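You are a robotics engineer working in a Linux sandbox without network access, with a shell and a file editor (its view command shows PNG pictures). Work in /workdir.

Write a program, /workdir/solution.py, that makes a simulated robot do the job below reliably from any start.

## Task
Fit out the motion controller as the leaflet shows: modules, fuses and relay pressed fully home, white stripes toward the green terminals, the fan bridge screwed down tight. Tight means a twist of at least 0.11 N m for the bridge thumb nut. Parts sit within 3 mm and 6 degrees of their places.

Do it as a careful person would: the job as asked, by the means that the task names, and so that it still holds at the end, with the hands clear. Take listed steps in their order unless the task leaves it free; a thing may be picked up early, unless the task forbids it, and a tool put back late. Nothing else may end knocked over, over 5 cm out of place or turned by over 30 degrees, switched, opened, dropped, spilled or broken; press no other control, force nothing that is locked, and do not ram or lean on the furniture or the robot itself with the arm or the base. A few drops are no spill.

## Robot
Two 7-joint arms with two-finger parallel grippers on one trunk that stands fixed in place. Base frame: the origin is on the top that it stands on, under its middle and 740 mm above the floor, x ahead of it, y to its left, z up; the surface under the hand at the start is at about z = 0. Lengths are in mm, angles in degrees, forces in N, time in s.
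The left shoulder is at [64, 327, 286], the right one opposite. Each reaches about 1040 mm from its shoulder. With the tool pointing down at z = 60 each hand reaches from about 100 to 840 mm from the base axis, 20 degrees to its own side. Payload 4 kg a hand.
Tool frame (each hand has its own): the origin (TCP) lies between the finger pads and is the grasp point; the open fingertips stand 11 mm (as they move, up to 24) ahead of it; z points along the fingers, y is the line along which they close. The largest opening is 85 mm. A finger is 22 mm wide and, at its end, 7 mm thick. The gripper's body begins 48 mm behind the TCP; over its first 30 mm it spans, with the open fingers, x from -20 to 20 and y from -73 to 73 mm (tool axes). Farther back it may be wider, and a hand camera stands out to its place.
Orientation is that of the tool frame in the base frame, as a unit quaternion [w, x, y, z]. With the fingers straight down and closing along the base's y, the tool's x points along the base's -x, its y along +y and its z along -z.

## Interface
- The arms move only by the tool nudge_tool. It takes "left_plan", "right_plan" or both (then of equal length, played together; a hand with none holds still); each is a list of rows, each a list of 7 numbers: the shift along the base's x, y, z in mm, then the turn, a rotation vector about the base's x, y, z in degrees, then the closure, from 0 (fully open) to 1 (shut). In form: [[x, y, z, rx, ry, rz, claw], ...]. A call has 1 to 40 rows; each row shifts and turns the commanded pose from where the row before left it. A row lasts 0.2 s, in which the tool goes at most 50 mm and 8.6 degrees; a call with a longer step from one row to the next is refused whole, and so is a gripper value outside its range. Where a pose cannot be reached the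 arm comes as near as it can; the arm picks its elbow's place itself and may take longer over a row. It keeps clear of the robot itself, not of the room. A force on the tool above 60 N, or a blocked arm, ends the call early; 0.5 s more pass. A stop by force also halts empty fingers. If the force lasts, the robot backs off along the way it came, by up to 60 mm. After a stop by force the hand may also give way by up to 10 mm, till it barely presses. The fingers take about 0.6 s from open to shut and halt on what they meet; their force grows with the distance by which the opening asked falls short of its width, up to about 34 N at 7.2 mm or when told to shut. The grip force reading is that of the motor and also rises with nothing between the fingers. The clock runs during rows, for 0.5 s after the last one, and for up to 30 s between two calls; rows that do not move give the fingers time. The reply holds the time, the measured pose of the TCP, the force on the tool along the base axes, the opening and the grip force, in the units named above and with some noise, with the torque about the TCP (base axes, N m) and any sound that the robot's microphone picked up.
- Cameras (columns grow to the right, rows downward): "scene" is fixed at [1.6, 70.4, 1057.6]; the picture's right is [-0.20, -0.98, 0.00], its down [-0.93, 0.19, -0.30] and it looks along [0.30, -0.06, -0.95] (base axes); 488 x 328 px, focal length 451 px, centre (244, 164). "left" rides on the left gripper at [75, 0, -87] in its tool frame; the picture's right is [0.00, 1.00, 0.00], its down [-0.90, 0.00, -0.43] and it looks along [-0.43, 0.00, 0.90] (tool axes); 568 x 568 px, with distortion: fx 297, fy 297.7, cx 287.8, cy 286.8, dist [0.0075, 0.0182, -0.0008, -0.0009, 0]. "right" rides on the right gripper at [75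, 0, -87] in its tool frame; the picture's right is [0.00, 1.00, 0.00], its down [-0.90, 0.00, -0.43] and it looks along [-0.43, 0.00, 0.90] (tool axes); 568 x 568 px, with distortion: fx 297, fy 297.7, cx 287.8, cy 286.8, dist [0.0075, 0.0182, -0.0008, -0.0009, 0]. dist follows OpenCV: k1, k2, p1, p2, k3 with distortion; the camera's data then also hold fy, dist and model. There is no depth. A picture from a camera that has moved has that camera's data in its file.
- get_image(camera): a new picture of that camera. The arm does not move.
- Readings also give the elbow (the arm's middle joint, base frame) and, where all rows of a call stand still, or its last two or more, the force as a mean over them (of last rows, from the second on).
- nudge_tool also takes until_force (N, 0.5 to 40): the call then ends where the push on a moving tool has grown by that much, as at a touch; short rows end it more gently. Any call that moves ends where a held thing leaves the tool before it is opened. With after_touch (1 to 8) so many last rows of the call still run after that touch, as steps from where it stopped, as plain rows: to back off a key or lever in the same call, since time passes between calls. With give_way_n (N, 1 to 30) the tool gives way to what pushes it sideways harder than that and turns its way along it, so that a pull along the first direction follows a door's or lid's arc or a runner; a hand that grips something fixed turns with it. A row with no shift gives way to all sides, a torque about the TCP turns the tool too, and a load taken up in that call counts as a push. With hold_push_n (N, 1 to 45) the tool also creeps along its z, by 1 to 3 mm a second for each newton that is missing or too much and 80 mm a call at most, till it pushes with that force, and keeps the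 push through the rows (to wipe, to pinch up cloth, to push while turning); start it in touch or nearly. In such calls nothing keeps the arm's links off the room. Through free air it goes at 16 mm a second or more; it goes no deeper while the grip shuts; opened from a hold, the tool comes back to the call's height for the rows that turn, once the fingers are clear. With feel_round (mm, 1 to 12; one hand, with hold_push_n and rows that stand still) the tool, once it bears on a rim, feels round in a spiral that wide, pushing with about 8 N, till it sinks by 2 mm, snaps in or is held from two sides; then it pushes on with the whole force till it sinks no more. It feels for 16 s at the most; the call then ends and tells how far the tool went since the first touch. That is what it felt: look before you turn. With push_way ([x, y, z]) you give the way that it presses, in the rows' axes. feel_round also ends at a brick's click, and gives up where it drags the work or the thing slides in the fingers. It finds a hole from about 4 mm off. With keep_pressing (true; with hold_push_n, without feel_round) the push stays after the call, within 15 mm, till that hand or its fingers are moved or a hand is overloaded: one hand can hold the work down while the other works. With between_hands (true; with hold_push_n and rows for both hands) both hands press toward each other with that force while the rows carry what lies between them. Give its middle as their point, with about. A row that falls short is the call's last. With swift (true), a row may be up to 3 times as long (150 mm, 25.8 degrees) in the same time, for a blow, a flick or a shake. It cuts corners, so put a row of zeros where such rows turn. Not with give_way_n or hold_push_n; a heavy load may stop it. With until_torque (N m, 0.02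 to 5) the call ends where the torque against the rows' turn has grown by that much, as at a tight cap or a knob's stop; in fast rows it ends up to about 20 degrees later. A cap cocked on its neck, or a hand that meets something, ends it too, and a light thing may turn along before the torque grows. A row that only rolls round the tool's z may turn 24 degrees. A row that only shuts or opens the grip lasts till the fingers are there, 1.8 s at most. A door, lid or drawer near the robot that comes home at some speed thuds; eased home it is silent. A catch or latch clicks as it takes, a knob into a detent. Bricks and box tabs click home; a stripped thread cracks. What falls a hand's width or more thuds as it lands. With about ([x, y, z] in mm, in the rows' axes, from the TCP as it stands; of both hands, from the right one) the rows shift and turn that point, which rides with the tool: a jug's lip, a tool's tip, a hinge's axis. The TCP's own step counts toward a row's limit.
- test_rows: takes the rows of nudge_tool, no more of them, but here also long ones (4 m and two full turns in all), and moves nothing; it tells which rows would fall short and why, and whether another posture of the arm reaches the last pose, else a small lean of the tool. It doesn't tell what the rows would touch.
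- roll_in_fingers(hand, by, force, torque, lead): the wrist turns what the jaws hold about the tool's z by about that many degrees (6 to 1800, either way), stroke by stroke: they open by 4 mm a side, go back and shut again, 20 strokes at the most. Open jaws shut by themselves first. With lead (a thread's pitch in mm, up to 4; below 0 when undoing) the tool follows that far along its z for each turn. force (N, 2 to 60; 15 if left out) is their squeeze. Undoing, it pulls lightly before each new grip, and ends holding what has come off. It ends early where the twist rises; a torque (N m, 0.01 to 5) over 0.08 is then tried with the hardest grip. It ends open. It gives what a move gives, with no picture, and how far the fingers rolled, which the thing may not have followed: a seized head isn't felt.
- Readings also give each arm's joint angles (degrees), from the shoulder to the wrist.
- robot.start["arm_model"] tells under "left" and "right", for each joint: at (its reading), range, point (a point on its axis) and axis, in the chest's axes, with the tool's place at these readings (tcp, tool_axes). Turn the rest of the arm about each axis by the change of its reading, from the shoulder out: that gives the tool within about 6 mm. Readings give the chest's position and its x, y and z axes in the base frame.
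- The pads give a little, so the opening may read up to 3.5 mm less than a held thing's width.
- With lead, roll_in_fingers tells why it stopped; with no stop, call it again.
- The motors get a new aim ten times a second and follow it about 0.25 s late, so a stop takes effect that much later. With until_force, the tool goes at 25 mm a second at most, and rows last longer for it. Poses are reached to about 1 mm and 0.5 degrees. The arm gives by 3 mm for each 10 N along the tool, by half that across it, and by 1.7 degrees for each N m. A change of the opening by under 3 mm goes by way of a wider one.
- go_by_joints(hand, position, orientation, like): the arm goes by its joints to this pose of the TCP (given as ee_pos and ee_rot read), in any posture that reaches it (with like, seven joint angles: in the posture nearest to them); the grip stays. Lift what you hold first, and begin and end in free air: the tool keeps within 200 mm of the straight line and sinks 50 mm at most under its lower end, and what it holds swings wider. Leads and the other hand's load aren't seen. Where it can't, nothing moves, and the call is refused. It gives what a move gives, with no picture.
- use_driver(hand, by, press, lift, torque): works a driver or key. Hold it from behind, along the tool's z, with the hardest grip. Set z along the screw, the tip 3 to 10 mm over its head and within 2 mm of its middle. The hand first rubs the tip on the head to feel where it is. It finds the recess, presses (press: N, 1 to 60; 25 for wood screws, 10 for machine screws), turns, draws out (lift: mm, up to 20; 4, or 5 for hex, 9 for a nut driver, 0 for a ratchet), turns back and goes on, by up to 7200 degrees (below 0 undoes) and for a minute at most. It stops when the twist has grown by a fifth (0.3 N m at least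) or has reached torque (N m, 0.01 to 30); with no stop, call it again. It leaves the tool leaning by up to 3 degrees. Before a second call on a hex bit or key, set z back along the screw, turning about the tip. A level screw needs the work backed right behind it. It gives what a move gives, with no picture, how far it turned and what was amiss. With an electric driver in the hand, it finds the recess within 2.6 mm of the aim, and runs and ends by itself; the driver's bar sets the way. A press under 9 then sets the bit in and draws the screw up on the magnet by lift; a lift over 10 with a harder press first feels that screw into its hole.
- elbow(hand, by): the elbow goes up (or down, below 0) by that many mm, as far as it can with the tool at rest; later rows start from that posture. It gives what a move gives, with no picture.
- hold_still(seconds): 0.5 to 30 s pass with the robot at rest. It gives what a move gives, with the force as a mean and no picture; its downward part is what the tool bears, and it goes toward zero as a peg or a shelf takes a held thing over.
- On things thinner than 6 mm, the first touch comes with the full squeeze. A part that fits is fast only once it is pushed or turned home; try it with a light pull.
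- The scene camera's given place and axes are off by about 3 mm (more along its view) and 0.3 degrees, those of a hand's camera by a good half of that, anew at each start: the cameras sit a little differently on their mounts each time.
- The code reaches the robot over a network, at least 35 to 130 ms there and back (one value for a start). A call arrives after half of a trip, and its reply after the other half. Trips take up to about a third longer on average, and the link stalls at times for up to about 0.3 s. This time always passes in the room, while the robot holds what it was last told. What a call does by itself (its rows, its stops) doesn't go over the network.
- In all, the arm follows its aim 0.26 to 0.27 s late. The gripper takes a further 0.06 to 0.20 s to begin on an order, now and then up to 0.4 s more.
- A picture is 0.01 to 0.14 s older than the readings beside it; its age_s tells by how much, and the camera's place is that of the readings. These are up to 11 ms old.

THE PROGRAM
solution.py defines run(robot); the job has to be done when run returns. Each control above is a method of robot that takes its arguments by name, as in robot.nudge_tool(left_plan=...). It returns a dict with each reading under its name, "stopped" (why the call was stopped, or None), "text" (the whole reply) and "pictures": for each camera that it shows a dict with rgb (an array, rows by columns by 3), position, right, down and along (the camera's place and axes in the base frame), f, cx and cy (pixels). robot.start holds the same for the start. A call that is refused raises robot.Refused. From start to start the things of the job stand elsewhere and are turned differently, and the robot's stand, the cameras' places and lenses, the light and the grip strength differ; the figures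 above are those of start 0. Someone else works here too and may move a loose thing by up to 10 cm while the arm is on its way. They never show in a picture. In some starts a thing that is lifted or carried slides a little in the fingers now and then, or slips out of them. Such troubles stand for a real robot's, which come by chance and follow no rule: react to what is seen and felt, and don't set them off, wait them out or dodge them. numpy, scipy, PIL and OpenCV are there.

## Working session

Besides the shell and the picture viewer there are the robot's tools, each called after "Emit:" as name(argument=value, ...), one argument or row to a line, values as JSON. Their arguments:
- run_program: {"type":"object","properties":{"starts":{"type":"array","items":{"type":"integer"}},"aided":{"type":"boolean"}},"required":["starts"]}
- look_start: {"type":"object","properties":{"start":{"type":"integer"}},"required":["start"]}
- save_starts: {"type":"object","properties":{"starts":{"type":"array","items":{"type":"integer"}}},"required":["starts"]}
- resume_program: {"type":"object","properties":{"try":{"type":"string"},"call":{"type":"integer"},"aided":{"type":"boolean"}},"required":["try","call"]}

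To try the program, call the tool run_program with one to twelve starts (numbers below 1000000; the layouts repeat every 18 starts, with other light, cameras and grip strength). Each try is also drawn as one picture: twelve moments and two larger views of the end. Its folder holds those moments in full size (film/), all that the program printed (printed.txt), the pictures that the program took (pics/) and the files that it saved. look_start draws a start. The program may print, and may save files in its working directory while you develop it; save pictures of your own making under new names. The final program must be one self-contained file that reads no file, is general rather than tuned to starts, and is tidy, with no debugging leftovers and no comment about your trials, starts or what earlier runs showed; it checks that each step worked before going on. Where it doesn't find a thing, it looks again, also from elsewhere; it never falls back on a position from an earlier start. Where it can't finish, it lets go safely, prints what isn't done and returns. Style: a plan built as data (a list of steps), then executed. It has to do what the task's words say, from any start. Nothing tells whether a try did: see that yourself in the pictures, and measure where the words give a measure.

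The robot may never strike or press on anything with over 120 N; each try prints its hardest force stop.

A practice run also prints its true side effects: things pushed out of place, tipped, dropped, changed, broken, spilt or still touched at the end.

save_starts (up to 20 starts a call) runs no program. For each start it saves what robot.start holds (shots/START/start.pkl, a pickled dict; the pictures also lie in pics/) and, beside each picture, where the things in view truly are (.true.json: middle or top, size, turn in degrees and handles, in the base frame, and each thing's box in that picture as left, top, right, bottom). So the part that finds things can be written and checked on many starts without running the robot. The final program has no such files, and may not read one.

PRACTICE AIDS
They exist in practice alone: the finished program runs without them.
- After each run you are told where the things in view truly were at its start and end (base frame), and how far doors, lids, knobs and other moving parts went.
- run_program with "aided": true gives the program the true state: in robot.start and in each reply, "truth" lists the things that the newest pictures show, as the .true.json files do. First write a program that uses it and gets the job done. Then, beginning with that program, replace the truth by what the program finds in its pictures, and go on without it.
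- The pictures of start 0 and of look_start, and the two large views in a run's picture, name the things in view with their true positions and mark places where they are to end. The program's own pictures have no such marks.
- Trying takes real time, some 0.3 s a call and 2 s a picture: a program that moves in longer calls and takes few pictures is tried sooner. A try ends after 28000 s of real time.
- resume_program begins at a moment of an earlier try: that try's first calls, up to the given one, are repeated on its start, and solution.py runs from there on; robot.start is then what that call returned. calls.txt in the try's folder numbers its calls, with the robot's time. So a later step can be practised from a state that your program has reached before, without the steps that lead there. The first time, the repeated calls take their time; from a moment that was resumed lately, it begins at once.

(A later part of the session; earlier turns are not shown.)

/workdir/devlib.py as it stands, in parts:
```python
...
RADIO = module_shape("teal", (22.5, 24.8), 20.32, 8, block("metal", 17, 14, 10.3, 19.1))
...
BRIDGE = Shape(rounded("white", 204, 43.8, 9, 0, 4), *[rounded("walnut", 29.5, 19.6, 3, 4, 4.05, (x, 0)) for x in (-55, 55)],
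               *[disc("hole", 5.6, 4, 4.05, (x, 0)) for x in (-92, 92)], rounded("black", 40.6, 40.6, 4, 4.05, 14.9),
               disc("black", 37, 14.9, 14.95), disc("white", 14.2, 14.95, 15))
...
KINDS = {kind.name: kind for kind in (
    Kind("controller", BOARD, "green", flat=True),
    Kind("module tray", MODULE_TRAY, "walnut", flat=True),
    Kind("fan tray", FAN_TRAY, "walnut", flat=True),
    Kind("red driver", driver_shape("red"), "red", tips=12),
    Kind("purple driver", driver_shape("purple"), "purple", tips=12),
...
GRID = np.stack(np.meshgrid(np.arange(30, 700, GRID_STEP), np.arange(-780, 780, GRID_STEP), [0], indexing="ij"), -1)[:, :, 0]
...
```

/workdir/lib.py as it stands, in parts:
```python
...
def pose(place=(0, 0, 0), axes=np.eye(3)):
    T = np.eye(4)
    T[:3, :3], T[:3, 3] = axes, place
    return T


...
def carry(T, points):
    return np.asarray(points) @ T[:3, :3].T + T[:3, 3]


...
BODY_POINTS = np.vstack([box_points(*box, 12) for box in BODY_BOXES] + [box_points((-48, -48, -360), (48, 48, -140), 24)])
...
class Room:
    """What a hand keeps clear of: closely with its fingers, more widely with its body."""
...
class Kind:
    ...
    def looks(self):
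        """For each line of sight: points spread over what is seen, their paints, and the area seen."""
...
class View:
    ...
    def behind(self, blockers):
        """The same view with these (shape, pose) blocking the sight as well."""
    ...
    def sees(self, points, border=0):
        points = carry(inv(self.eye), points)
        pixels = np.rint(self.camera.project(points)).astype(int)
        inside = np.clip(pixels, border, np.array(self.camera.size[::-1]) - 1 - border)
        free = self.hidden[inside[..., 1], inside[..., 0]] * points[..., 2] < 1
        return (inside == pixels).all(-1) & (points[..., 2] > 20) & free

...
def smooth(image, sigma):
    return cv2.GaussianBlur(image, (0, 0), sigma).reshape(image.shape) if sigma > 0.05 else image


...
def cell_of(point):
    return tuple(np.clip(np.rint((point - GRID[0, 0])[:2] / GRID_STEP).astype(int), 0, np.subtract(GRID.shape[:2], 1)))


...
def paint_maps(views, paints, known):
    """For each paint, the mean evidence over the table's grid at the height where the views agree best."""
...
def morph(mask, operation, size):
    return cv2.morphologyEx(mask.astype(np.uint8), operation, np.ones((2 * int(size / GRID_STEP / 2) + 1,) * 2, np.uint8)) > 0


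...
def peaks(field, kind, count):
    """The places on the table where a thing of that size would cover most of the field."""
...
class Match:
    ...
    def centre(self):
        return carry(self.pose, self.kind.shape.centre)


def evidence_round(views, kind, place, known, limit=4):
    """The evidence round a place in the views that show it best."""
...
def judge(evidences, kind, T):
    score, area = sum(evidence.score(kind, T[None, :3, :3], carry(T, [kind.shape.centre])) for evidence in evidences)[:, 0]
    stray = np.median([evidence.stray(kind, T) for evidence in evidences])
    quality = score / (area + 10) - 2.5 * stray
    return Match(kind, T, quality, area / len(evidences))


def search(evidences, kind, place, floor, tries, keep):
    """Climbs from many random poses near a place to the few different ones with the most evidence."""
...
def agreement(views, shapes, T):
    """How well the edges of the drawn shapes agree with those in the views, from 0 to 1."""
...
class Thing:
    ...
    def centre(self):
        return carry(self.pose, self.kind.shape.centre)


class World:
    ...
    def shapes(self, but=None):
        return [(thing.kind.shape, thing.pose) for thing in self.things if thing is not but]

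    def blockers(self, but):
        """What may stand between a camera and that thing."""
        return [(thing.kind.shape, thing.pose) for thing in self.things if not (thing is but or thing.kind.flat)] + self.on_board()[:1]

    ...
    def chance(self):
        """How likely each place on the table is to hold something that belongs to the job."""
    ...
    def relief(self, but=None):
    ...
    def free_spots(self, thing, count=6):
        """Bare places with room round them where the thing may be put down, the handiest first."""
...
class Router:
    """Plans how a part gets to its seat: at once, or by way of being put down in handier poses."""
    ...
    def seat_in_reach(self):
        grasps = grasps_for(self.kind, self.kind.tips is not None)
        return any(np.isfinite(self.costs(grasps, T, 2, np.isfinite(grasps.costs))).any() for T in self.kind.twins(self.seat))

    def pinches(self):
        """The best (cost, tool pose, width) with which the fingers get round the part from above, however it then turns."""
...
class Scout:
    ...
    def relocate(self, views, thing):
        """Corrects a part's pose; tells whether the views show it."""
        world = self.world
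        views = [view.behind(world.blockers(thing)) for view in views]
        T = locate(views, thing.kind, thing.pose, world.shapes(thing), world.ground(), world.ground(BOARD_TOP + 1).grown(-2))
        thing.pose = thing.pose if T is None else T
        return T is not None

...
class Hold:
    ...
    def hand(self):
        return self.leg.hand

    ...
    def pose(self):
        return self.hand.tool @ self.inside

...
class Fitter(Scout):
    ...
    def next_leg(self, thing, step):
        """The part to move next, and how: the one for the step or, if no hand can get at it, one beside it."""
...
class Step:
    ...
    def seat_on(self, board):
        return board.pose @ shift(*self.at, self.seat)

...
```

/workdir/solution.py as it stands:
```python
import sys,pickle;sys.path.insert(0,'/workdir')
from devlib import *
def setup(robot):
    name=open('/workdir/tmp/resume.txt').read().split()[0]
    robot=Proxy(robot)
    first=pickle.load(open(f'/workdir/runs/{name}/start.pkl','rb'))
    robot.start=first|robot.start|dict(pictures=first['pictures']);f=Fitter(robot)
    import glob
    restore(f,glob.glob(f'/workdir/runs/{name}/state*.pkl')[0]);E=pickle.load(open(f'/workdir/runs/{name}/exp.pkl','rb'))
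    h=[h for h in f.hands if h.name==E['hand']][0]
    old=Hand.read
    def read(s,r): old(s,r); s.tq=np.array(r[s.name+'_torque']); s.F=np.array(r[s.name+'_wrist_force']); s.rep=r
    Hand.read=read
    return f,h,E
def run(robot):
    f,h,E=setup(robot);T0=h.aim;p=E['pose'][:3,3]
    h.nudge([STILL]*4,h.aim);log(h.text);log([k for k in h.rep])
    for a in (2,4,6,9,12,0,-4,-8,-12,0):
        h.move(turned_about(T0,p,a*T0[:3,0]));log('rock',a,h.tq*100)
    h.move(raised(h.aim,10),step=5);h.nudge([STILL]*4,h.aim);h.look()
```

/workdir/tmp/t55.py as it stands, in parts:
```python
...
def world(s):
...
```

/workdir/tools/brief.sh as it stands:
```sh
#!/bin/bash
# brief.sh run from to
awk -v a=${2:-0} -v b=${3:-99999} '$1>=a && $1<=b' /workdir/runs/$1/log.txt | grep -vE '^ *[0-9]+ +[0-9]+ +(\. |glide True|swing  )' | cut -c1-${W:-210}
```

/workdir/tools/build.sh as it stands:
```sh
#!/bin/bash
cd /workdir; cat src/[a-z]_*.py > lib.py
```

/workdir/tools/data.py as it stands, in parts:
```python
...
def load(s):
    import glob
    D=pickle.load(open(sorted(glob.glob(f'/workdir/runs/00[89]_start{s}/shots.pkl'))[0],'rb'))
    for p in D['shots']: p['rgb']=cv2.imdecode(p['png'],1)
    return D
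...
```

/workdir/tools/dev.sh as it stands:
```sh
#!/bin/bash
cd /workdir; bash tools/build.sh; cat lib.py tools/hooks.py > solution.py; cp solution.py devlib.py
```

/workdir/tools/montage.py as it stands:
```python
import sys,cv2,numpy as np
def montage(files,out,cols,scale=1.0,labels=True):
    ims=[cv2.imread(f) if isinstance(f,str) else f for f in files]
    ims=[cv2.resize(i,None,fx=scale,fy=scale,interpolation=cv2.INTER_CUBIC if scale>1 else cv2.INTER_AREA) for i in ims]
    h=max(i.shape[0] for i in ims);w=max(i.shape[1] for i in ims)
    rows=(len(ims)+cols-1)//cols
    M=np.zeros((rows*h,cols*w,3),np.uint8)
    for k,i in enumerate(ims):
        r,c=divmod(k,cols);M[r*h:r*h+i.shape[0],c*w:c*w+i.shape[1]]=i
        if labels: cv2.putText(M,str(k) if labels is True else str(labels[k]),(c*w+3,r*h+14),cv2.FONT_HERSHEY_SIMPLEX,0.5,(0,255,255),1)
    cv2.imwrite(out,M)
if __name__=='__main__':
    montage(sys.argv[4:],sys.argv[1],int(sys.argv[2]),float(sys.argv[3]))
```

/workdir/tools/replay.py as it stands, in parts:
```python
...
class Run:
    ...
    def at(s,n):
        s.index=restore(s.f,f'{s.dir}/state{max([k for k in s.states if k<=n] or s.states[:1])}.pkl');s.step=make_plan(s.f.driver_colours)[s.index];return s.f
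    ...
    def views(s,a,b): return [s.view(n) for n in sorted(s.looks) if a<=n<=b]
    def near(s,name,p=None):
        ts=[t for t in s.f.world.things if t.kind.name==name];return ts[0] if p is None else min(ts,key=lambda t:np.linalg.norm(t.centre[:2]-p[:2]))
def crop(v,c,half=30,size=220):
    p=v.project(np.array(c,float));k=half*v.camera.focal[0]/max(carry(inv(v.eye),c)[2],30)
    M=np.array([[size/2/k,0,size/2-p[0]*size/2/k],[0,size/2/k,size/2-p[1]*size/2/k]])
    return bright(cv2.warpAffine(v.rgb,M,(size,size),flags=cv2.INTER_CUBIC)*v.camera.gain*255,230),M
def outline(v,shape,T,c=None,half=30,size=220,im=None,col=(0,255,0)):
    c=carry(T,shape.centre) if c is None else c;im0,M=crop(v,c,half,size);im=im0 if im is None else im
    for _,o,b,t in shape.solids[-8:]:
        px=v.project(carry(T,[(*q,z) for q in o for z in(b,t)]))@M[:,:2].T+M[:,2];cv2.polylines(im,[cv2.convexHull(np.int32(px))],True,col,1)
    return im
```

View /workdir/runs/020_start42/film.png

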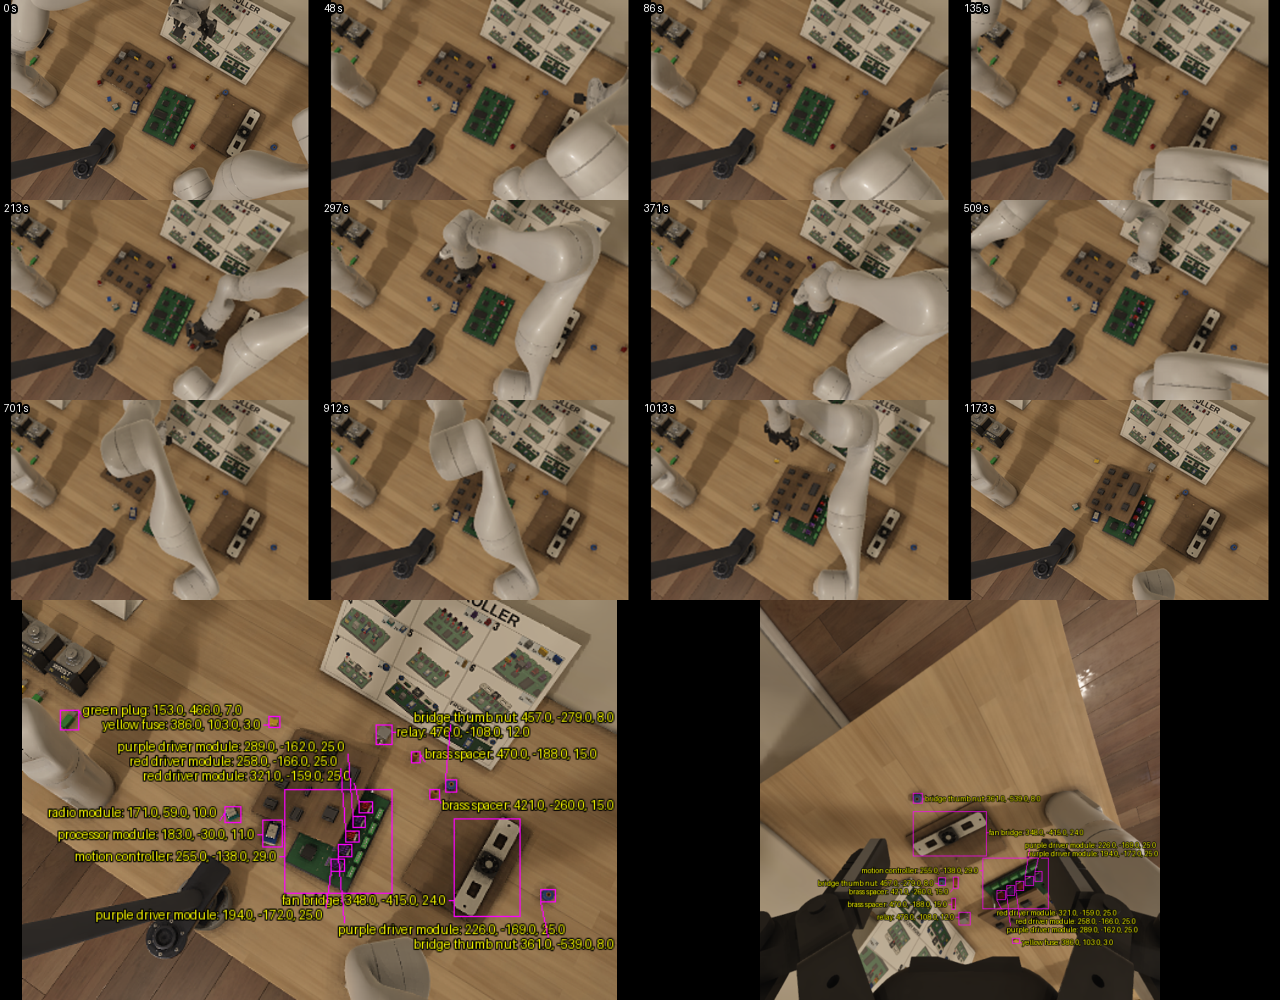

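```bash
cd /workdir && W=190 tools/brief.sh 020_start45 | grep -v detour | tail -75 | head -48; grep -c detour runs/020_start45/log.txt
```

```text
1262   2047 glide False False [262.4  58. ] [-114.8  -20.9 -128.4  111.1  -19.4   56.9   -4.8]
1262   2047 glide False False [262.4  58. ] [-114.8  -20.9 -128.4  111.1  -19.4   56.9   -4.8]
1262   2047 glide False True [262.4  58. ] [-114.8  -20.9 -128.4  111.1  -19.4   56.9   -4.8]
1263   2047 short row 3, 4, 5, 6 (row 3: joint 4 at its end (1 is at the shoulder); short by 91.0 mm and 20.0 degrees; another posture of the arm reaches the last pose)
1263   2047 glide False False [262.4  58. ] [-114.8  -20.9 -128.4  111.1  -19.4   56.9   -4.8]
1263   2047 FAIL in advance : the arm found no way there
1351   2195 survey 22s ['red', 'purple', 'red', 'purple', 'purple'] [('controller', [370.0, -185.0]), ('module tray', [341.0, 90.0]), ('fan bridge', [353.0, -467.0]), ('fan tray', [355.0, -3
1351   2195 ===== purple driver (axis 5 socket) 238 MB real 1887 cpu 291
1363   2221 locate purple driver q1.5 a0.00 [ 139.3 -146.3    9.6] T108 yaw-90 | err [ 0.3 -0.3 -0.4] true T109 yaw-89.0 1s
1363   2221 leg left to [176.3 -84.    1.9] c91+66 tilts 58,38 w11-18 o23.1 grasp [ 0.  17.7 22. ] 1s
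1364   2224 glide False False [89.4 82.6] [ 57.8  38.9  -2.9 104.3 -28.5  40.4 -67.7]
1364   2224 glide False False [89.4 82.6] [ 57.8  38.9  -2.9 104.3 -28.5  40.4 -67.7]
1364   2224 glide False True [89.4 82.6] [ 57.8  38.9  -2.9 104.3 -28.5  40.4 -67.7]
1364   2224 glide False True [89.4 82.6] [ 57.8  38.9  -2.9 104.3 -28.5  40.4 -67.7]
1364   2224 glide False False [89.4 82.6] [ 57.8  38.9  -2.9 104.3 -28.5  40.4 -67.7]
1364   2224 glide False True [89.4 82.6] [ 57.8  38.9  -2.9 104.3 -28.5  40.4 -67.7]
1364   2224 glide False False [89.4 82.6] [ 57.8  38.9  -2.9 104.3 -28.5  40.4 -67.7]
1364   2224 glide False False [89.4 82.6] [ 57.8  38.9  -2.9 104.3 -28.5  40.4 -67.7]
1364   2224 glide False True [89.4 82.6] [ 57.8  38.9  -2.9 104.3 -28.5  40.4 -67.7]
1364   2224 glide False False [89.4 82.6] [ 57.8  38.9  -2.9 104.3 -28.5  40.4 -67.7]
1364   2224 glide False True [89.4 82.6] [ 57.8  38.9  -2.9 104.3 -28.5  40.4 -67.7]
1364   2224 glide False True [89.4 82.6] [ 57.8  38.9  -2.9 104.3 -28.5  40.4 -67.7]
1367   2228 glide False False [360.8  64.9] [ 33.   13.6  -2.7 113.3   0.7  53.1  -6.1]
1367   2228 glide False False [360.8  64.9] [ 33.   13.6  -2.7 113.3   0.7  53.1  -6.1]
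1367   2228 glide False True [360.8  64.9] [ 33.   13.6  -2.7 113.3   0.7  53.1  -6.1]
1367   2228 glide False False [360.8  64.9] [ 33.   13.6  -2.7 113.3   0.7  53.1  -6.1]
1367   2228 glide False True [360.8  64.9] [ 33.   13.6  -2.7 113.3   0.7  53.1  -6.1]
1367   2228 glide False True [360.8  64.9] [ 33.   13.6  -2.7 113.3   0.7  53.1  -6.1]
1367   2228 glide False False [360.8  64.9] [ 33.   13.6  -2.7 113.3   0.7  53.1  -6.1]
1367   2228 glide False False [360.8  64.9] [ 33.   13.6  -2.7 113.3   0.7  53.1  -6.1]
1367   2228 glide False True [360.8  64.9] [ 33.   13.6  -2.7 113.3   0.7  53.1  -6.1]
1367   2228 glide False False [360.8  64.9] [ 33.   13.6  -2.7 113.3   0.7  53.1  -6.1]
1367   2228 glide False True [360.8  64.9] [ 33.   13.6  -2.7 113.3   0.7  53.1  -6.1]
1367   2228 glide False True [360.8  64.9] [ 33.   13.6  -2.7 113.3   0.7  53.1  -6.1]
1370   2231 glide False False [363.2  64.9] [ 33.1  15.5  -2.7 110.3   0.8  54.3  -6.2]
1370   2231 glide False False [363.2  64.9] [ 33.1  15.5  -2.7 110.3   0.8  54.3  -6.2]
1370   2231 glide False True [363.2  64.9] [ 33.1  15.5  -2.7 110.3   0.8  54.3  -6.2]
1370   2231 glide False False [363.2  64.9] [ 33.1  15.5  -2.7 110.3   0.8  54.3  -6.2]
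1370   2231 glide False True [363.2  64.9] [ 33.1  15.5  -2.7 110.3   0.8  54.3  -6.2]
1370   2231 glide False True [363.2  64.9] [ 33.1  15.5  -2.7 110.3   0.8  54.3  -6.2]
1370   2231 FAIL in advance : the arm found no way there
1370   2231 ===== purple driver (axis 5 socket) 238 MB real 1913 cpu 294
1382   2249 locate purple driver q1.5 a0.00 [ 139.5 -146.2    9.6] T108 yaw-90 | err [ 0.5 -0.2 -0.4] true T109 yaw-89.0 1s
1382   2249 leg right to [376.1 292.    1.9] c99+69 tilts 58,38 w11-18 o23.1 grasp [ 0.  17.7 22. ] 2s
1385   2258 glide False True [537.   64.6] [-75.5  -1.1 -12.   92.4  -0.4  88.7  93.4]
1385   2258 glide False False [537.   64.6] [-75.5  -1.1 -12.   92.4  -0.4  88.7  93.4]
1385   2258 glide False False [537.   64.6] [-75.5  -1.1 -12.   92.4  -0.4  88.7  93.4]
1385   2258 glide False True [537.   64.6] [-75.5  -1.1 -12.   92.4  -0.4  88.7  93.4]
29
```

```bash
cd /workdir && sed -i 's/glide True|swing  )/glide |swing  |detour|short)/' tools/brief.sh; W=150 tools/brief.sh 020_start45 | grep -vE "=====|seen|board|release|in hand|lowered" | awk '$1>250' | head -60; grep survey runs/020_start45/log.txt | cut -c60- | sed "s/.0//g; s/'//g" | grep -o "(purple driver, [^)]*)" | tr '\n' ' '
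```

```text
 252    381 locate purple driver q2.1 a0.00 [331.5 -92.8   9.6] T108 yaw-1 | err [-0.5  0.2 -0.4] true T109 yaw179.0 1s
 252    381 leg left to [176.3 -84.    1.9] c126+16 tilts 38,58 w11-18 o23.1 grasp [ 0.  20.2 18.4] 1s
 271    419 FAIL in advance : it slipped out of the fingers
 280    435 locate purple driver q-2.1 a0.02 NONE near [173.6 -84.2  11.1] T0 yaw-90 | err [52.6 -2.2  0.1] true T180 yaw92.0 1s
 302    468 locate purple driver q1.5 a0.00 [121.5 -81.9  11.1] T180 yaw-89 | err [0.5 0.1 0.1] true T180 yaw92.0 1s
 302    468 leg left to [174.  -84.   22.1] c182+2 tilts 15,15 w1-18 o23.6 grasp [ 0.2 -6.2 -6.4] 0s
 331    510 locate purple driver q1.8 a0.00 [173.2 -83.9  11.1] T180 yaw-90 1s
 331    510 leg left to [ 148.5 -147.    13. ] c181+9 tilts 30,42 w11-18 o23.1 grasp [ -0.  -10.9  -7.9] 3s
 360    558 locate purple driver q1.5 a0.00 [ 139.4 -146.4    9.6] T108 yaw-90 | err [ 0.4 -0.4 -0.4] true T109 yaw-89.0 1s
 360    558 leg left to [176.3 -84.    1.9] c86+66 tilts 58,38 w11-18 o23.1 grasp [ 0.  17.7 22. ] 1s
 367    568 FAIL in advance : the arm found no way there
 379    586 locate purple driver q1.4 a0.00 [ 139.5 -146.5    9.6] T108 yaw-90 | err [ 0.5 -0.5 -0.4] true T109 yaw-89.0 1s
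 379    586 leg right to [176.3 -84.    1.9] c103+71 tilts 58,38 w11-18 o23.1 grasp [ 0.  17.7 22. ] 1s
 390    605 FAIL in advance : the arm found no way there
 478    753 survey 23s ['red', 'purple', 'red', 'purple', 'purple'] [('controller', [370.0, -185.0]), ('module tray', [341.0, 90.0]), ('fan bridge', [
 491    787 locate purple driver q1.9 a0.00 [258.4 258.5   7.4] T97 yaw110 | err [ 0.4  0.5 -0.6] true T98 yaw110.0 1s
 491    787 locate radio q2.1 a0.00 [280.1 222.6   9.6] T180 yaw-89 | err [ 0.1 -0.4 -0.4] true T180 yaw91.0 1s
 491    787 leg left to [434.5 329.5   8.8] c112+1 tilts 23,23 w16-23 o28.6 grasp [18.6  0.   3.7] 7s
 518    829 locate purple driver q2.0 a0.00 [429.6 338.6   7.4] T97 yaw122 | err [-0.4  0.6 -0.6] true T98 yaw121.0 1s
 518    829 leg left to [421.1 292.    1.4] c72+4 tilts 37,48 w16-23 o28.6 grasp [20.8  0.  19.6] 1s
 545    871 locate purple driver q2.3 a0.00 [423.1 290.8  11.1] T0 yaw-61 | err [ 0.1 -0.2  0.1] true T0 yaw-61.0 1s
 545    871 leg left last c12+3 tilts 0,0 w8-15 o20.1 grasp [-0.  -0.  36.2] 0s
 557    890 FAIL in glide : it slipped out of the fingers
 559    893 FAIL in advance : it slipped out of the fingers
 572    906 locate purple driver q0.0 a0.38 NONE near [ 345.2 -155.4   31.2] T0 yaw-167 | err [-56.8  57.6   6.2] true T0 yaw-180.0 1s
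 596    938 locate purple driver q1.9 a0.00 [385.6   6.4  15.4] T97 yaw48 | err [ 0.6  0.4 -0.6] true T98 yaw48.0 2s
 596    938 locate yellow fuse q2.1 a0.00 [412.9 -31.    2.5] T87 yaw-139 | err [-0.1 -0.  -0.5] true T87 yaw-139.0 1s
 596    938 leg left to [381. 294.   0.] c70+5 tilts 57,40 w8-15 o28.6 grasp [21.6  0.  32.1] 1s
 623    986 locate purple driver q2.3 a0.00 [380.3 295.6  11.1] T0 yaw-29 | err [-0.7  0.6  0.1] true T0 yaw-29.0 1s
 623    986 leg left last c17+3 tilts 0,0 w8-15 o20.9 grasp [-0.   0.  36.2] 0s
 732   1159 survey 23s ['red', 'purple', 'red', 'purple', 'purple'] [('controller', [370.0, -185.0]), ('module tray', [341.0, 90.0]), ('fan bridge', [
 744   1185 locate purple driver q1.5 a0.00 [ 139.5 -146.4    9.6] T108 yaw-90 | err [ 0.5 -0.4 -0.4] true T109 yaw-89.0 1s
 744   1185 leg left to [176.3 -84.    1.9] c91+66 tilts 58,38 w11-18 o23.1 grasp [ 0.  17.7 22. ] 1s
 750   1195 FAIL in advance : the arm found no way there
 762   1211 locate purple driver q1.8 a0.00 [ 139.1 -146.5    9.6] T108 yaw-90 | err [ 0.1 -0.5 -0.4] true T109 yaw-89.0 1s
 762   1211 leg right to [376.1 292.    1.9] c101+70 tilts 58,38 w11-18 o23.1 grasp [ 0.  17.7 22. ] 2s
 772   1232 FAIL in advance : the arm found no way there
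 784   1248 locate purple driver q1.4 a0.00 [ 139.6 -146.2    9.5] T108 yaw-89 | err [ 0.6 -0.2 -0.5] true T109 yaw-89.0 1s
 784   1248 leg left to [375. 294.   0.] c114+64 tilts 68,40 w11-18 o23.1 grasp [ 0.  16.6 26.1] 3s
 793   1267 FAIL in advance : the arm found no way there
 879   1405 survey 24s ['red', 'purple', 'red', 'purple', 'purple'] [('controller', [370.0, -185.0]), ('module tray', [341.0, 90.0]), ('fan bridge', [
 891   1432 locate purple driver q1.5 a0.00 [ 139.3 -146.3    9.6] T108 yaw-90 | err [ 0.3 -0.3 -0.4] true T109 yaw-89.0 1s
 891   1432 leg left to [176.3 -84.    1.9] c91+66 tilts 58,38 w11-18 o23.1 grasp [ 0.  17.7 22. ] 1s
 898   1443 FAIL in advance : the arm found no way there
 910   1460 locate purple driver q1.5 a0.00 [ 139.3 -146.4    9.6] T108 yaw-90 | err [ 0.3 -0.4 -0.4] true T109 yaw-89.0 1s
 910   1460 leg right to [373.1 292.    1.9] c101+70 tilts 58,38 w11-18 o23.1 grasp [ 0.  17.7 22. ] 2s
 919   1479 FAIL in advance : the arm found no way there
 929   1493 locate purple driver q1.7 a0.00 [ 139.  -146.2    9.5] T108 yaw-90 | err [-0.  -0.2 -0.5] true T109 yaw-89.0 1s
 929   1493 leg left to [372. 294.   0.] c114+64 tilts 68,40 w11-18 o23.1 grasp [ 0.  16.6 26.1] 2s
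 936   1510 FAIL in advance : the arm found no way there
 948   1525 locate purple driver q1.7 a0.00 [ 139.3 -146.6    9.5] T108 yaw-90 | err [ 0.3 -0.6 -0.5] true T109 yaw-89.0 1s
 948   1525 leg right to [174. -84.   0.] c124+66 tilts 68,40 w11-18 o23.1 grasp [ 0.  16.6 26.1] 2s
 958   1546 FAIL in advance : the arm found no way there
1047   1694 survey 21s ['red', 'purple', 'red', 'purple', 'purple'] [('controller', [370.0, -185.0]), ('module tray', [340.0, 90.0]), ('fan bridge', [
1135   1835 survey 20s ['red', 'purple', 'red', 'purple', 'purple'] [('controller', [370.0, -185.0]), ('module tray', [342.0, 89.0]), ('fan bridge', [
1223   1980 survey 21s ['red', 'purple', 'red', 'purple', 'purple'] [('controller', [370.0, -185.0]), ('module tray', [341.0, 89.0]), ('fan bridge', [
1235   2006 locate purple driver q1.5 a0.00 [ 139.3 -146.3    9.6] T108 yaw-90 | err [ 0.3 -0.3 -0.4] true T109 yaw-89.0 1s
1235   2006 leg left to [176.3 -84.    1.9] c91+66 tilts 58,38 w11-18 o23.1 grasp [ 0.  17.7 22. ] 1s
1242   2016 FAIL in advance : the arm found no way there
1254   2030 locate purple driver q1.8 a0.00 [ 139.4 -146.5    9.6] T108 yaw-90 | err [ 0.4 -0.5 -0.4] true T109 yaw-89.0 1s
(purple driver, [9, -97]) (purple driver, [2, 149]) (purple driver, [258, 259]) (purple driver, [258, 258]) (purple driver, [139, -147]) (purple driver, [1, -146]) (purple driver, [139, -146]) (purple driver, [139, -145]) 
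```

```bash
cd /workdir && tools/dev.sh && cat > tmp/t72.py <<'E'
import sys;sys.path.insert(0,'tools')
from replay import *
r=Run('020_start45');f=r.at(732);w=f.world
t=r.near('purple driver',(139,-146));f.relocate(r.views(733,744),t)
print('spots',[s[:2] for s in w.free_spots(t)])
th,leg=f.next_leg(t,r.step);T=leg.start@leg.grasp;print(leg.hand.name,T[:3,3],T[:3,2]*10,T[:3,0]*10)
t.mishaps=5;th,leg2=f.next_leg(t,r.step);T2=leg2.start@leg2.grasp;print(leg2.hand.name,T2[:3,3],T2[:3,2]*10,leg2.cost)
H=w.relief(t).heights;im=cv2.applyColorMap(np.uint8(np.sqrt(np.clip(H,0,300)/300)*255),cv2.COLORMAP_VIRIDIS)[...,::-1].copy()
for p in carry(T,BODY_POINTS): cv2.circle(im,(int(p[1]+850),int(p[0]+150)),1,(255,0,0))
for p in w.free_spots(t): cv2.circle(im,(int(p[1]+850),int(p[0]+150)),8,(255,255,255),2)
ims=[im[::-1,::-1][120:900:2,::2]]
for n in (1047,1135):
    f=r.at(n);c=f.world.chance();print(n,c[cell_of(np.array([139,-146,0]))],f.world.table.top[cell_of(np.array([139,-146,0]))],[(t.kind.name,t.centre[:2]) for t in f.world.loose if 'driver' in t.kind.name])
    ims.append(cv2.resize(np.uint8(np.dstack([c,c,f.world.table.covered])*255)[::-1,::-1],(850,390)))
montage(ims,'tmp/m.png',1)
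E
OMP_NUM_THREADS=1 python3 tmp/t72.py
```

```text
spots [array([174., -84.]), array([ 135., -147.]), array([375., 294.]), array([300., 333.]), array([153., -15.]), array([ 282., -642.])]
left [ 123.57 -146.46   23.03] [ 8.49  0.05 -5.29] [5.29 0.03 8.49]
left [ 145.3  -146.35   28.47] [-2.59 -0.   -9.66] 110.23723513838125
1047 1.0 True []
1135 1.0 True []
```

View /workdir/tmp/m.png

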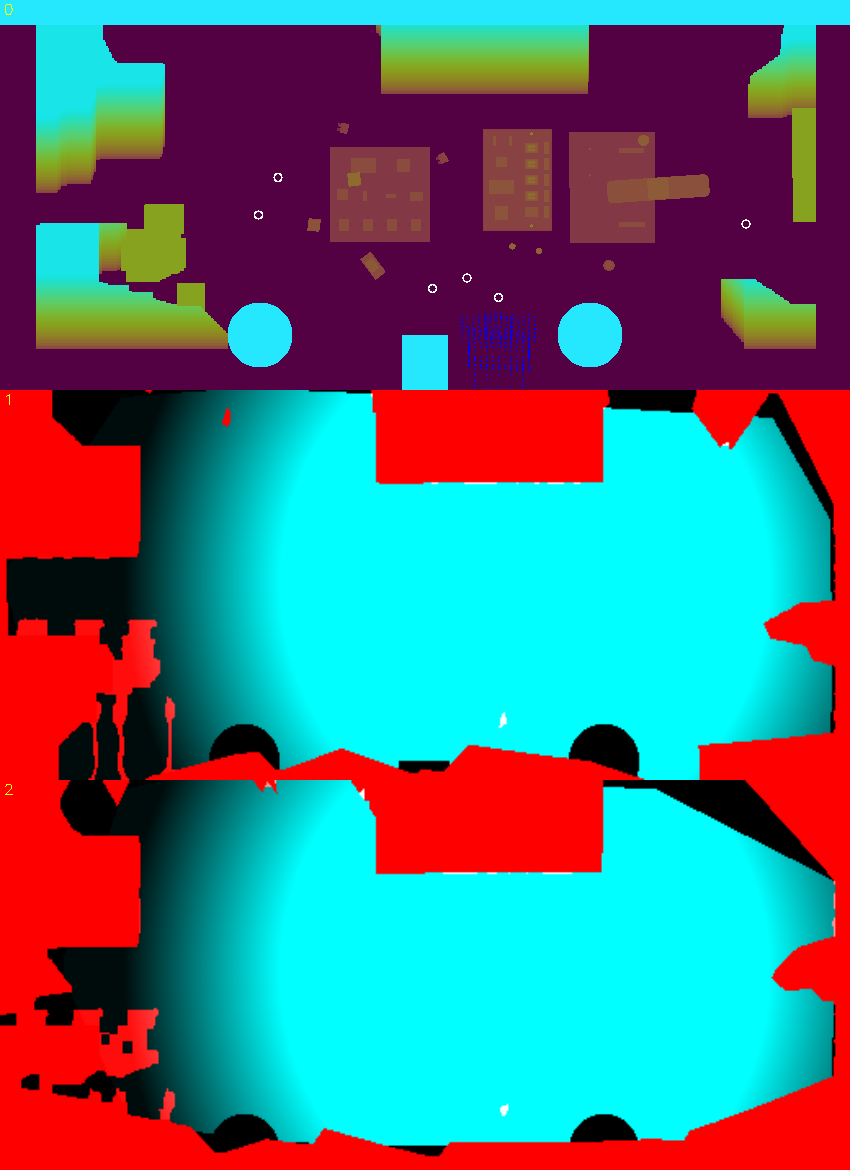

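```bash
cd /workdir && cat > tmp/t73.py <<'E'
import sys;sys.path.insert(0,'tools')
from replay import *
r=Run('020_start45');ims=[]
for a,b in ((959,1047),(1048,1135)):
    f=r.at(b);w=f.world;views=r.views(a,b);kind=KINDS['purple driver'];known=w.shapes()
    fld=paint_maps(views,['purple'],known)['purple']
    for p in peaks(fld*w.chance(),kind,6):
        ev=evidence_round(views,kind,p+12*Z,known);m=judge(ev,kind,search(ev,kind,p,8,160,1)[0]);print(p,round(float(smooth(fld,1.5)[cell_of(p)]),2),round(m.quality,2),round(m.area))
    p=np.array([139,-146,10.]);ev=evidence_round(views,kind,p,known);print('true',smooth(fld,1.5)[cell_of(p)],judge(ev,kind,search(ev,kind,p,8,160,1)[0]).quality,len(views))
    ims+=[crop(v,p,size=130)[0] for v in views if v.sees(p)]
montage(ims,'tmp/m.png',8)
E
OMP_NUM_THREADS=1 python3 tmp/t73.py
```

```text
[ 402. -192.    0.] 0.81 -0.22 211
[ 339. -192.    0.] 0.77 -0.72 82
[ 132. -147.    0.] 0.66 1.37 380
[ 306. -192.    0.] 0.66 -0.26 348
[ 537. -261.    0.] 0.65 0.33 452
[ 660. -336.    0.] 0.29 -0.16 343
true 0.3535608 1.518259266824872 20
[ 306. -192.    0.] 0.75 -0.16 345
[ 339. -192.    0.] 0.75 0.06 264
[ 402. -192.    0.] 0.67 -0.09 236
[ 537. -258.    0.] 0.66 0.27 430
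[ 132. -144.    0.] 0.4 1.41 343
[ 438. -438.    0.] 0.4 -0.27 87
true 0.1788876 1.4380823520540373 20
```

View /workdir/tmp/m.png

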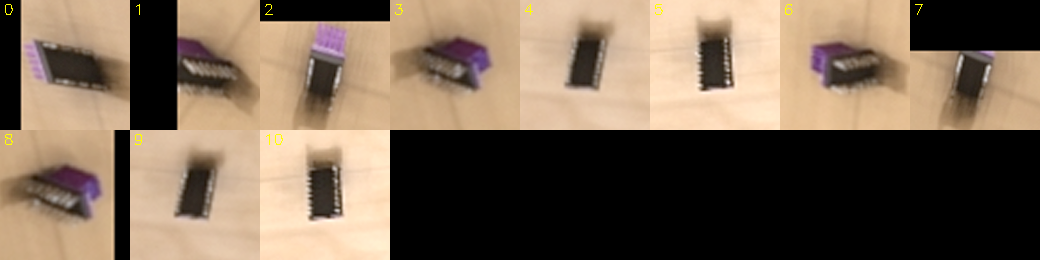

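```bash
cd /workdir && cat > tmp/t74.py <<'E'
import sys;sys.path.insert(0,'tools')
from replay import *
xs=[]
for p in sorted(glob.glob('runs/0[12][0-9]_*/looks.pkl')):
    with open(p,'rb') as f:
        while True:
            try: l=pickle.load(f)
            except EOFError: break
            P=carry(l['tool'],BODY_POINTS);k=P[:,0].argmin();xs.append((P[k,0],P[k,1],P[k,2],l['hand'],p[5:17],l['n']))
xs.sort();print(len(xs));[print(np.round(x[:3]),x[3:]) for x in xs[:14]];print(np.percentile([x[0] for x in xs],[0.5,1,2,5]))
E
OMP_NUM_THREADS=1 python3 tmp/t74.py; W=170 tools/brief.sh 020_start44 | awk '/= fan bridge/{f=1} f' | head -5;  W=170 tools/brief.sh 020_start50 | awk '/= radio/{f=1} /= processor/{f=0} /= fan bridge/{f=1} /= thumb/{f=0} f' | grep -vE "=====|release"; W=170 tools/brief.sh 020_start39 | grep -B5 -A3 "shut to"; W=170 tools/brief.sh 020_start37 | grep -B8 -A4 "FAIL in follow"
```

```text
8031
[-280. -183.  431.] ('left', '017_start34/', 1450)
[-258. -237.  432.] ('left', '017_start34/', 1446)
[-219. -596.  425.] ('right', '017_start34/', 1466)
[-201. -411.  189.] ('right', '017_start34/', 1464)
[-199. -460.  307.] ('right', '017_start34/', 1474)
[-199. -459.  246.] ('right', '017_start34/', 1454)
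[-188.  -93.  203.] ('left', '017_start21/', 510)
[-184. -512.  451.] ('right', '017_start34/', 1470)
[ -17. -176.  126.] ('left', '016_start2/l', 97)
[  -7. -124.  280.] ('left', '013_start4/l', 323)
[  -6. -126.  252.] ('left', '013_start4/l', 314)
[   0. -126.  330.] ('left', '013_start4/l', 360)
[   1. -125.  302.] ('left', '013_start4/l', 352)
[   5. -555.  290.] ('right', '020_start50/', 768)
[ 55.97  71.36  88.14 118.32]
 916   1570 ===== fan bridge (both studs) 253 MB real 1655 cpu 151
 929   1591 locate fan bridge q1.9 a0.00 [ 189.1 -385.1    6.7] T0 yaw-84 | err [ 0.1 -0.1 -1.3] true T0 yaw96.0 3s
 929   1591 NO LEG
 929   1591 FAIL in advance : no hand can get hold of it where it lies
 929   1591 ===== fan bridge (both studs) 253 MB real 1674 cpu 155
 431    691 locate radio q1.5 a0.00 [ 256.2 -462.1   17.6] T180 yaw155 | err [-150.8 -453.1   -0.4] true T0 yaw27.0 3s
 431    691 leg right to [ 399.  -534.1   13.8] c163+4 tilts 50,23 w20-27 o32.8 grasp [-16.4   0.  -12. ] 3s
 435    702 seen radio [-0.1  0.1  0.  -0.  -0.   0.2] q1.6 a0.00
 441    712 FAIL in advance : the fingers shut to 0 mm, which doesn't fit the part
 454    728 locate radio q1.6 a0.00 [ 232.9 -467.5    9.6] T180 yaw147 | err [-174.1 -458.5   -8.4] true T0 yaw27.0 2s
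 454    728 leg right to [ 399.  -597.    19.1] c183+inf tilts 15,15 w1-26 o31.8 grasp [ -0.8 -15.8 -17.4] 1s
 458    736 seen radio [ 0.1  0.  -0.  -0.   0.  -0.8] q2.0 a0.00
 463    744 FAIL in advance : the fingers met something
 476    767 locate radio q1.7 a0.00 [ 230.6 -469.8    9.6] T180 yaw-44 | err [-176.4 -460.8   -8.4] true T0 yaw27.0 2s
 476    767 NO LEG
 476    767 FAIL in advance : no hand can get hold of it where it lies
 488    787 locate radio q1.6 a0.00 [ 232.1 -468.8    9.6] T180 yaw136 | err [-174.9 -459.8   -8.4] true T0 yaw27.0 2s
 488    787 NO LEG
 488    787 FAIL in advance : no hand can get hold of it where it lies
 569    945 survey 22s ['red', 'purple', 'red', 'purple', 'purple'] [('controller', [338.0, -150.0]), ('module tray', [339.0, 90.0]), ('fan bridge', [226.0, -446.0]), ('f
 581    966 locate radio q2.0 a0.00 [407.1  -8.8  17.6] T0 yaw27 | err [ 0.1  0.2 -0.4] true T0 yaw27.0 3s
 581    966 leg left last c13+3 tilts 0,0 w12-20 o25.0 grasp [-0.  -0.  35.7] 0s
 585    973 seen radio [-0.2 -0.3  0.   0.   0.   0.1] q2.4 a0.00
 595    989 in hand [-0.4  0.1  0.  -0.   0.   0.1] [ 305.6 -215.7   40.7] T0 yaw-90 | err [ 0.6  0.3 -0.3] true T0 yaw-91.0
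 595    989 board [-0.1 -0.3 -0.3] a0.69
 597    994 lowered [-0.4  1.  -0.2]
 602   1001 board [0.3 0.5 0.4] a0.84
 602   1001 seen radio [ 0.   0.1 -0.4 -0.4 -1.6 -0.1] q1.8 a0.00
 743   1205 locate fan bridge q1.8 a0.00 [ 220.5 -459.2   11.9] T13 yaw128 | err [ 0.5 -0.2 -0.1] true T13 yaw128.0 2s
 743   1205 NO LEG
 743   1205 FAIL in advance : no hand can get hold of it where it lies
 756   1228 locate fan bridge q1.8 a0.00 [ 220.7 -459.    11.9] T13 yaw-52 | err [ 0.7  0.  -0.1] true T13 yaw128.0 2s
 756   1228 NO LEG
 756   1228 FAIL in advance : no hand can get hold of it where it lies
 768   1245 locate fan bridge q1.6 a0.00 [ 221.  -458.9   11.9] T13 yaw128 | err [ 1.   0.1 -0.1] true T13 yaw128.0 1s
 768   1245 NO LEG
 768   1245 FAIL in advance : no hand can get hold of it where it lies
 780   1265 locate fan bridge q1.6 a0.00 [ 220.6 -458.9   12.1] T13 yaw-52 | err [0.6 0.1 0.1] true T13 yaw128.0 3s
 780   1265 NO LEG
 780   1265 FAIL in advance : no hand can get hold of it where it lies
 869   1419 survey 18s ['red', 'purple', 'red', 'purple', 'purple'] [('controller', [338.0, -150.0]), ('module tray', [340.0, 90.0]), ('fan bridge', [230.0, -456.0]), ('f
 884   1450 locate fan bridge q1.7 a0.00 [ 220.6 -459.    12.1] T13 yaw128 | err [ 0.6 -0.   0.1] true T13 yaw128.0 2s
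 884   1450 leg right to [ 417. -585.    0.] c33+1 tilts 23,20 w36-43 o51.8 grasp [-8.2  0.  30.1] 1s
 888   1460 seen fan bridge [-0.3 -0.5 -0.   0.   0.  -0. ] q1.9 a0.00
 913   1494 locate fan bridge q1.7 a0.00 [ 416.9 -585.5    6.8] T0 yaw90 | err [-0.1  0.5 -1.2] true T0 yaw90.0 1s
 913   1494 leg right last c9+4 tilts 0,0 w36-43 o48.6 grasp [-0.  -0.  28.1] 0s
 917   1504 seen fan bridge [ 0.3 -0.6  0.  -0.  -0.   0.2] q2.0 a0.00
 927   1522 in hand [-0.3 -0.1 -0.6 -0.   0.1  0.2] [ 364.6 -150.8   78.2] T0 yaw90 | err [-0.4  0.2  0.2] true T0 yaw-90.0
 927   1522 board [-0.3 -0.1  0. ] a0.91
 929   1526 lowered [0.3 0.1 4.1]
 931   1544 lowered [ 0.4  0.1 -0.2]
 935   1549 board [ 0.2  0.3 -0.1] a0.93
 935   1549 seen fan bridge [-0.2 -0.   0.3 -0.   1.4  0. ] q1.1 a0.00
 158    254 ===== red driver (axis 3 socket) 195 MB real 284 cpu 37
 170    266 locate red driver q2.1 a0.00 [487.   56.7  11.1] T180 yaw-132 | err [ 0.  -0.3  0.1] true T180 yaw49.0 1s
 170    266 leg right to [428.3 284.9  12.9] c119+3 tilts 30,42 w11-18 o23.1 grasp [ 0.  10.9 -7.9] 1s
 174    271 seen red driver [-0.1  0.  -0.   0.  -0.  -0.2] q1.9 a0.00
 178    278 release [  63.6  -60.  -218.8]
 180    280 FAIL in advance : the fingers shut to 0 mm, which doesn't fit the part
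 180    280 ===== red driver (axis 3 socket) 239 MB real 305 cpu 41
 193    294 locate red driver q-1.3 a0.24 NONE near [487.   56.7  11.1] T180 yaw-132 | err [ -2.  -80.3   0.1] true T180 yaw50.0 1s
 217    320 locate red driver q2.0 a0.00 [489.1 136.7  11.1] T180 yaw-129 | err [ 0.1 -0.3  0.1] true T180 yaw50.0 1s
 699   1111 locate thumb nut q2.1 a0.00 [ 207.6 -114.3    7. ] T0 yaw-13 | err [-0.4 -0.3 -1. ] true T0 yaw15.0 1s
 699   1111 leg left last c16+2 tilts 0,0 w16-23 o29.0 grasp [-0.  -0.  29.9] 0s
 703   1116 seen thumb nut [ 0.3  0.4  0.  -0.   0.  -0.2] q2.0 a0.00
 713   1130 in hand [-0.3 -0.3  0.1 -0.1  0.2  0.1] [434.1 -77.1  76.8] T0 yaw10 | err [ 0.1  0.9 -1.2] true T0 yaw38.0
 713   1130 board [ 0.2  0.3 -0.1] a0.93
 715   1133 lowered [ 0.8 -0.3 11.1]
 717   1152 lowered [-5.6  6.   3.6]
 720   1332 release [-5.9  4.9 -1.8]
 724   1336 FAIL in follow_board : the board is not where it was
 724   1336 FAIL in advance : the board is not where it was
 811   1470 survey 16s ['red', 'purple', 'red', 'purple', 'purple'] [('controller', [372.0, -152.0]), ('thumb nut', [420.0, -69.0]), ('module tray', [340.0, 90.0]), ('fan
 811   1470 ===== thumb nut (first stud) 251 MB real 1542 cpu 124
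 823   1489 locate thumb nut q2.2 a0.00 [427.1 -72.8  53.6] T0 yaw148 | err [ 0.1  0.2 -0.4] true T0 yaw14.0 2s
```

```bash
cd /workdir && cat > tmp/t75.py <<'E'
import sys;sys.path.insert(0,'tools')
from replay import *
ims=[]
for name,a,b in (('020_start44',916,929),('020_start50',743,756)):
    r=Run(name);f=r.at(a);w=f.world
    t=r.near('fan bridge');f.relocate(r.views(a+1,b),t)
    R=Router(w,f.hands,t,r.step.seat_on(w.board));R.room,R.play=Room(R.relief,2),4
    print('spots',[s[:2] for s in R.spots],'seat',R.seat_in_reach(),len(R.pinches()))
    H=w.relief().heights;im=cv2.applyColorMap(np.uint8(np.sqrt(np.clip(H,0,300)/300)*255),cv2.COLORMAP_VIRIDIS).copy()
    for p in GRID[~w.table.top|morph(w.table.covered, cv2.MORPH_OPEN, 12)][::7]: cv2.circle(im,(int(p[1]+850),int(p[0]+150)),1,(0,0,255))
    ims+=[im[::-1,::-1][120:900:2,::2]]
montage(ims,'tmp/m.png',1)
r=Run('020_start50');f=r.at(420);t=r.near('radio');print(t.centre,r.near('fan bridge').centre,r.near('fan bridge').pose[:3,2]*10,[x for x in r.looks[431]['truth'] if 'bridge' in x['name'] and 'fan' in x['name']])
ims=[]
for a,b in((419,431),(441,454)):
    f=r.at(a);t=r.near('radio');vs=r.views(a+1,b);f.relocate(vs,t);print(agreement([v.behind(f.world.blockers(t)) for v in vs],[RADIO],t.pose))
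    ims+=[outline(v,BRIDGE,r.near('fan bridge').pose,t.centre,60,280,outline(v,RADIO,t.pose,None,60,280),(0,0,255)) for v in vs]
montage(ims,'tmp/m2.png',3)
E
OMP_NUM_THREADS=1 python3 tmp/t75.py
```

```text
spots [array([ 411., -591.]), array([282., 231.]), array([351., 249.]), array([420., 261.]), array([303., 300.]), array([375., 315.])] seat True 48
spots [array([294., 315.]), array([366., 315.]), array([438., 315.]), array([399., 378.]), array([471., 378.]), array([507., 291.])] seat True 60
[ 236.29 -448.93   15.33] [ 250.92 -452.64   -6.04] [ 4.44  4.95 -7.47] [{'name': 'fan bridge', 'centre': [242.0, -459.0, 13.0], 'size': [204.0, 44.0, 15.0], 'yaw': 139.0, 'tilt': 14, 'foot_top_z': [0.0, 25.0]}]
0.2521251290200074
0.4735355354471247
```

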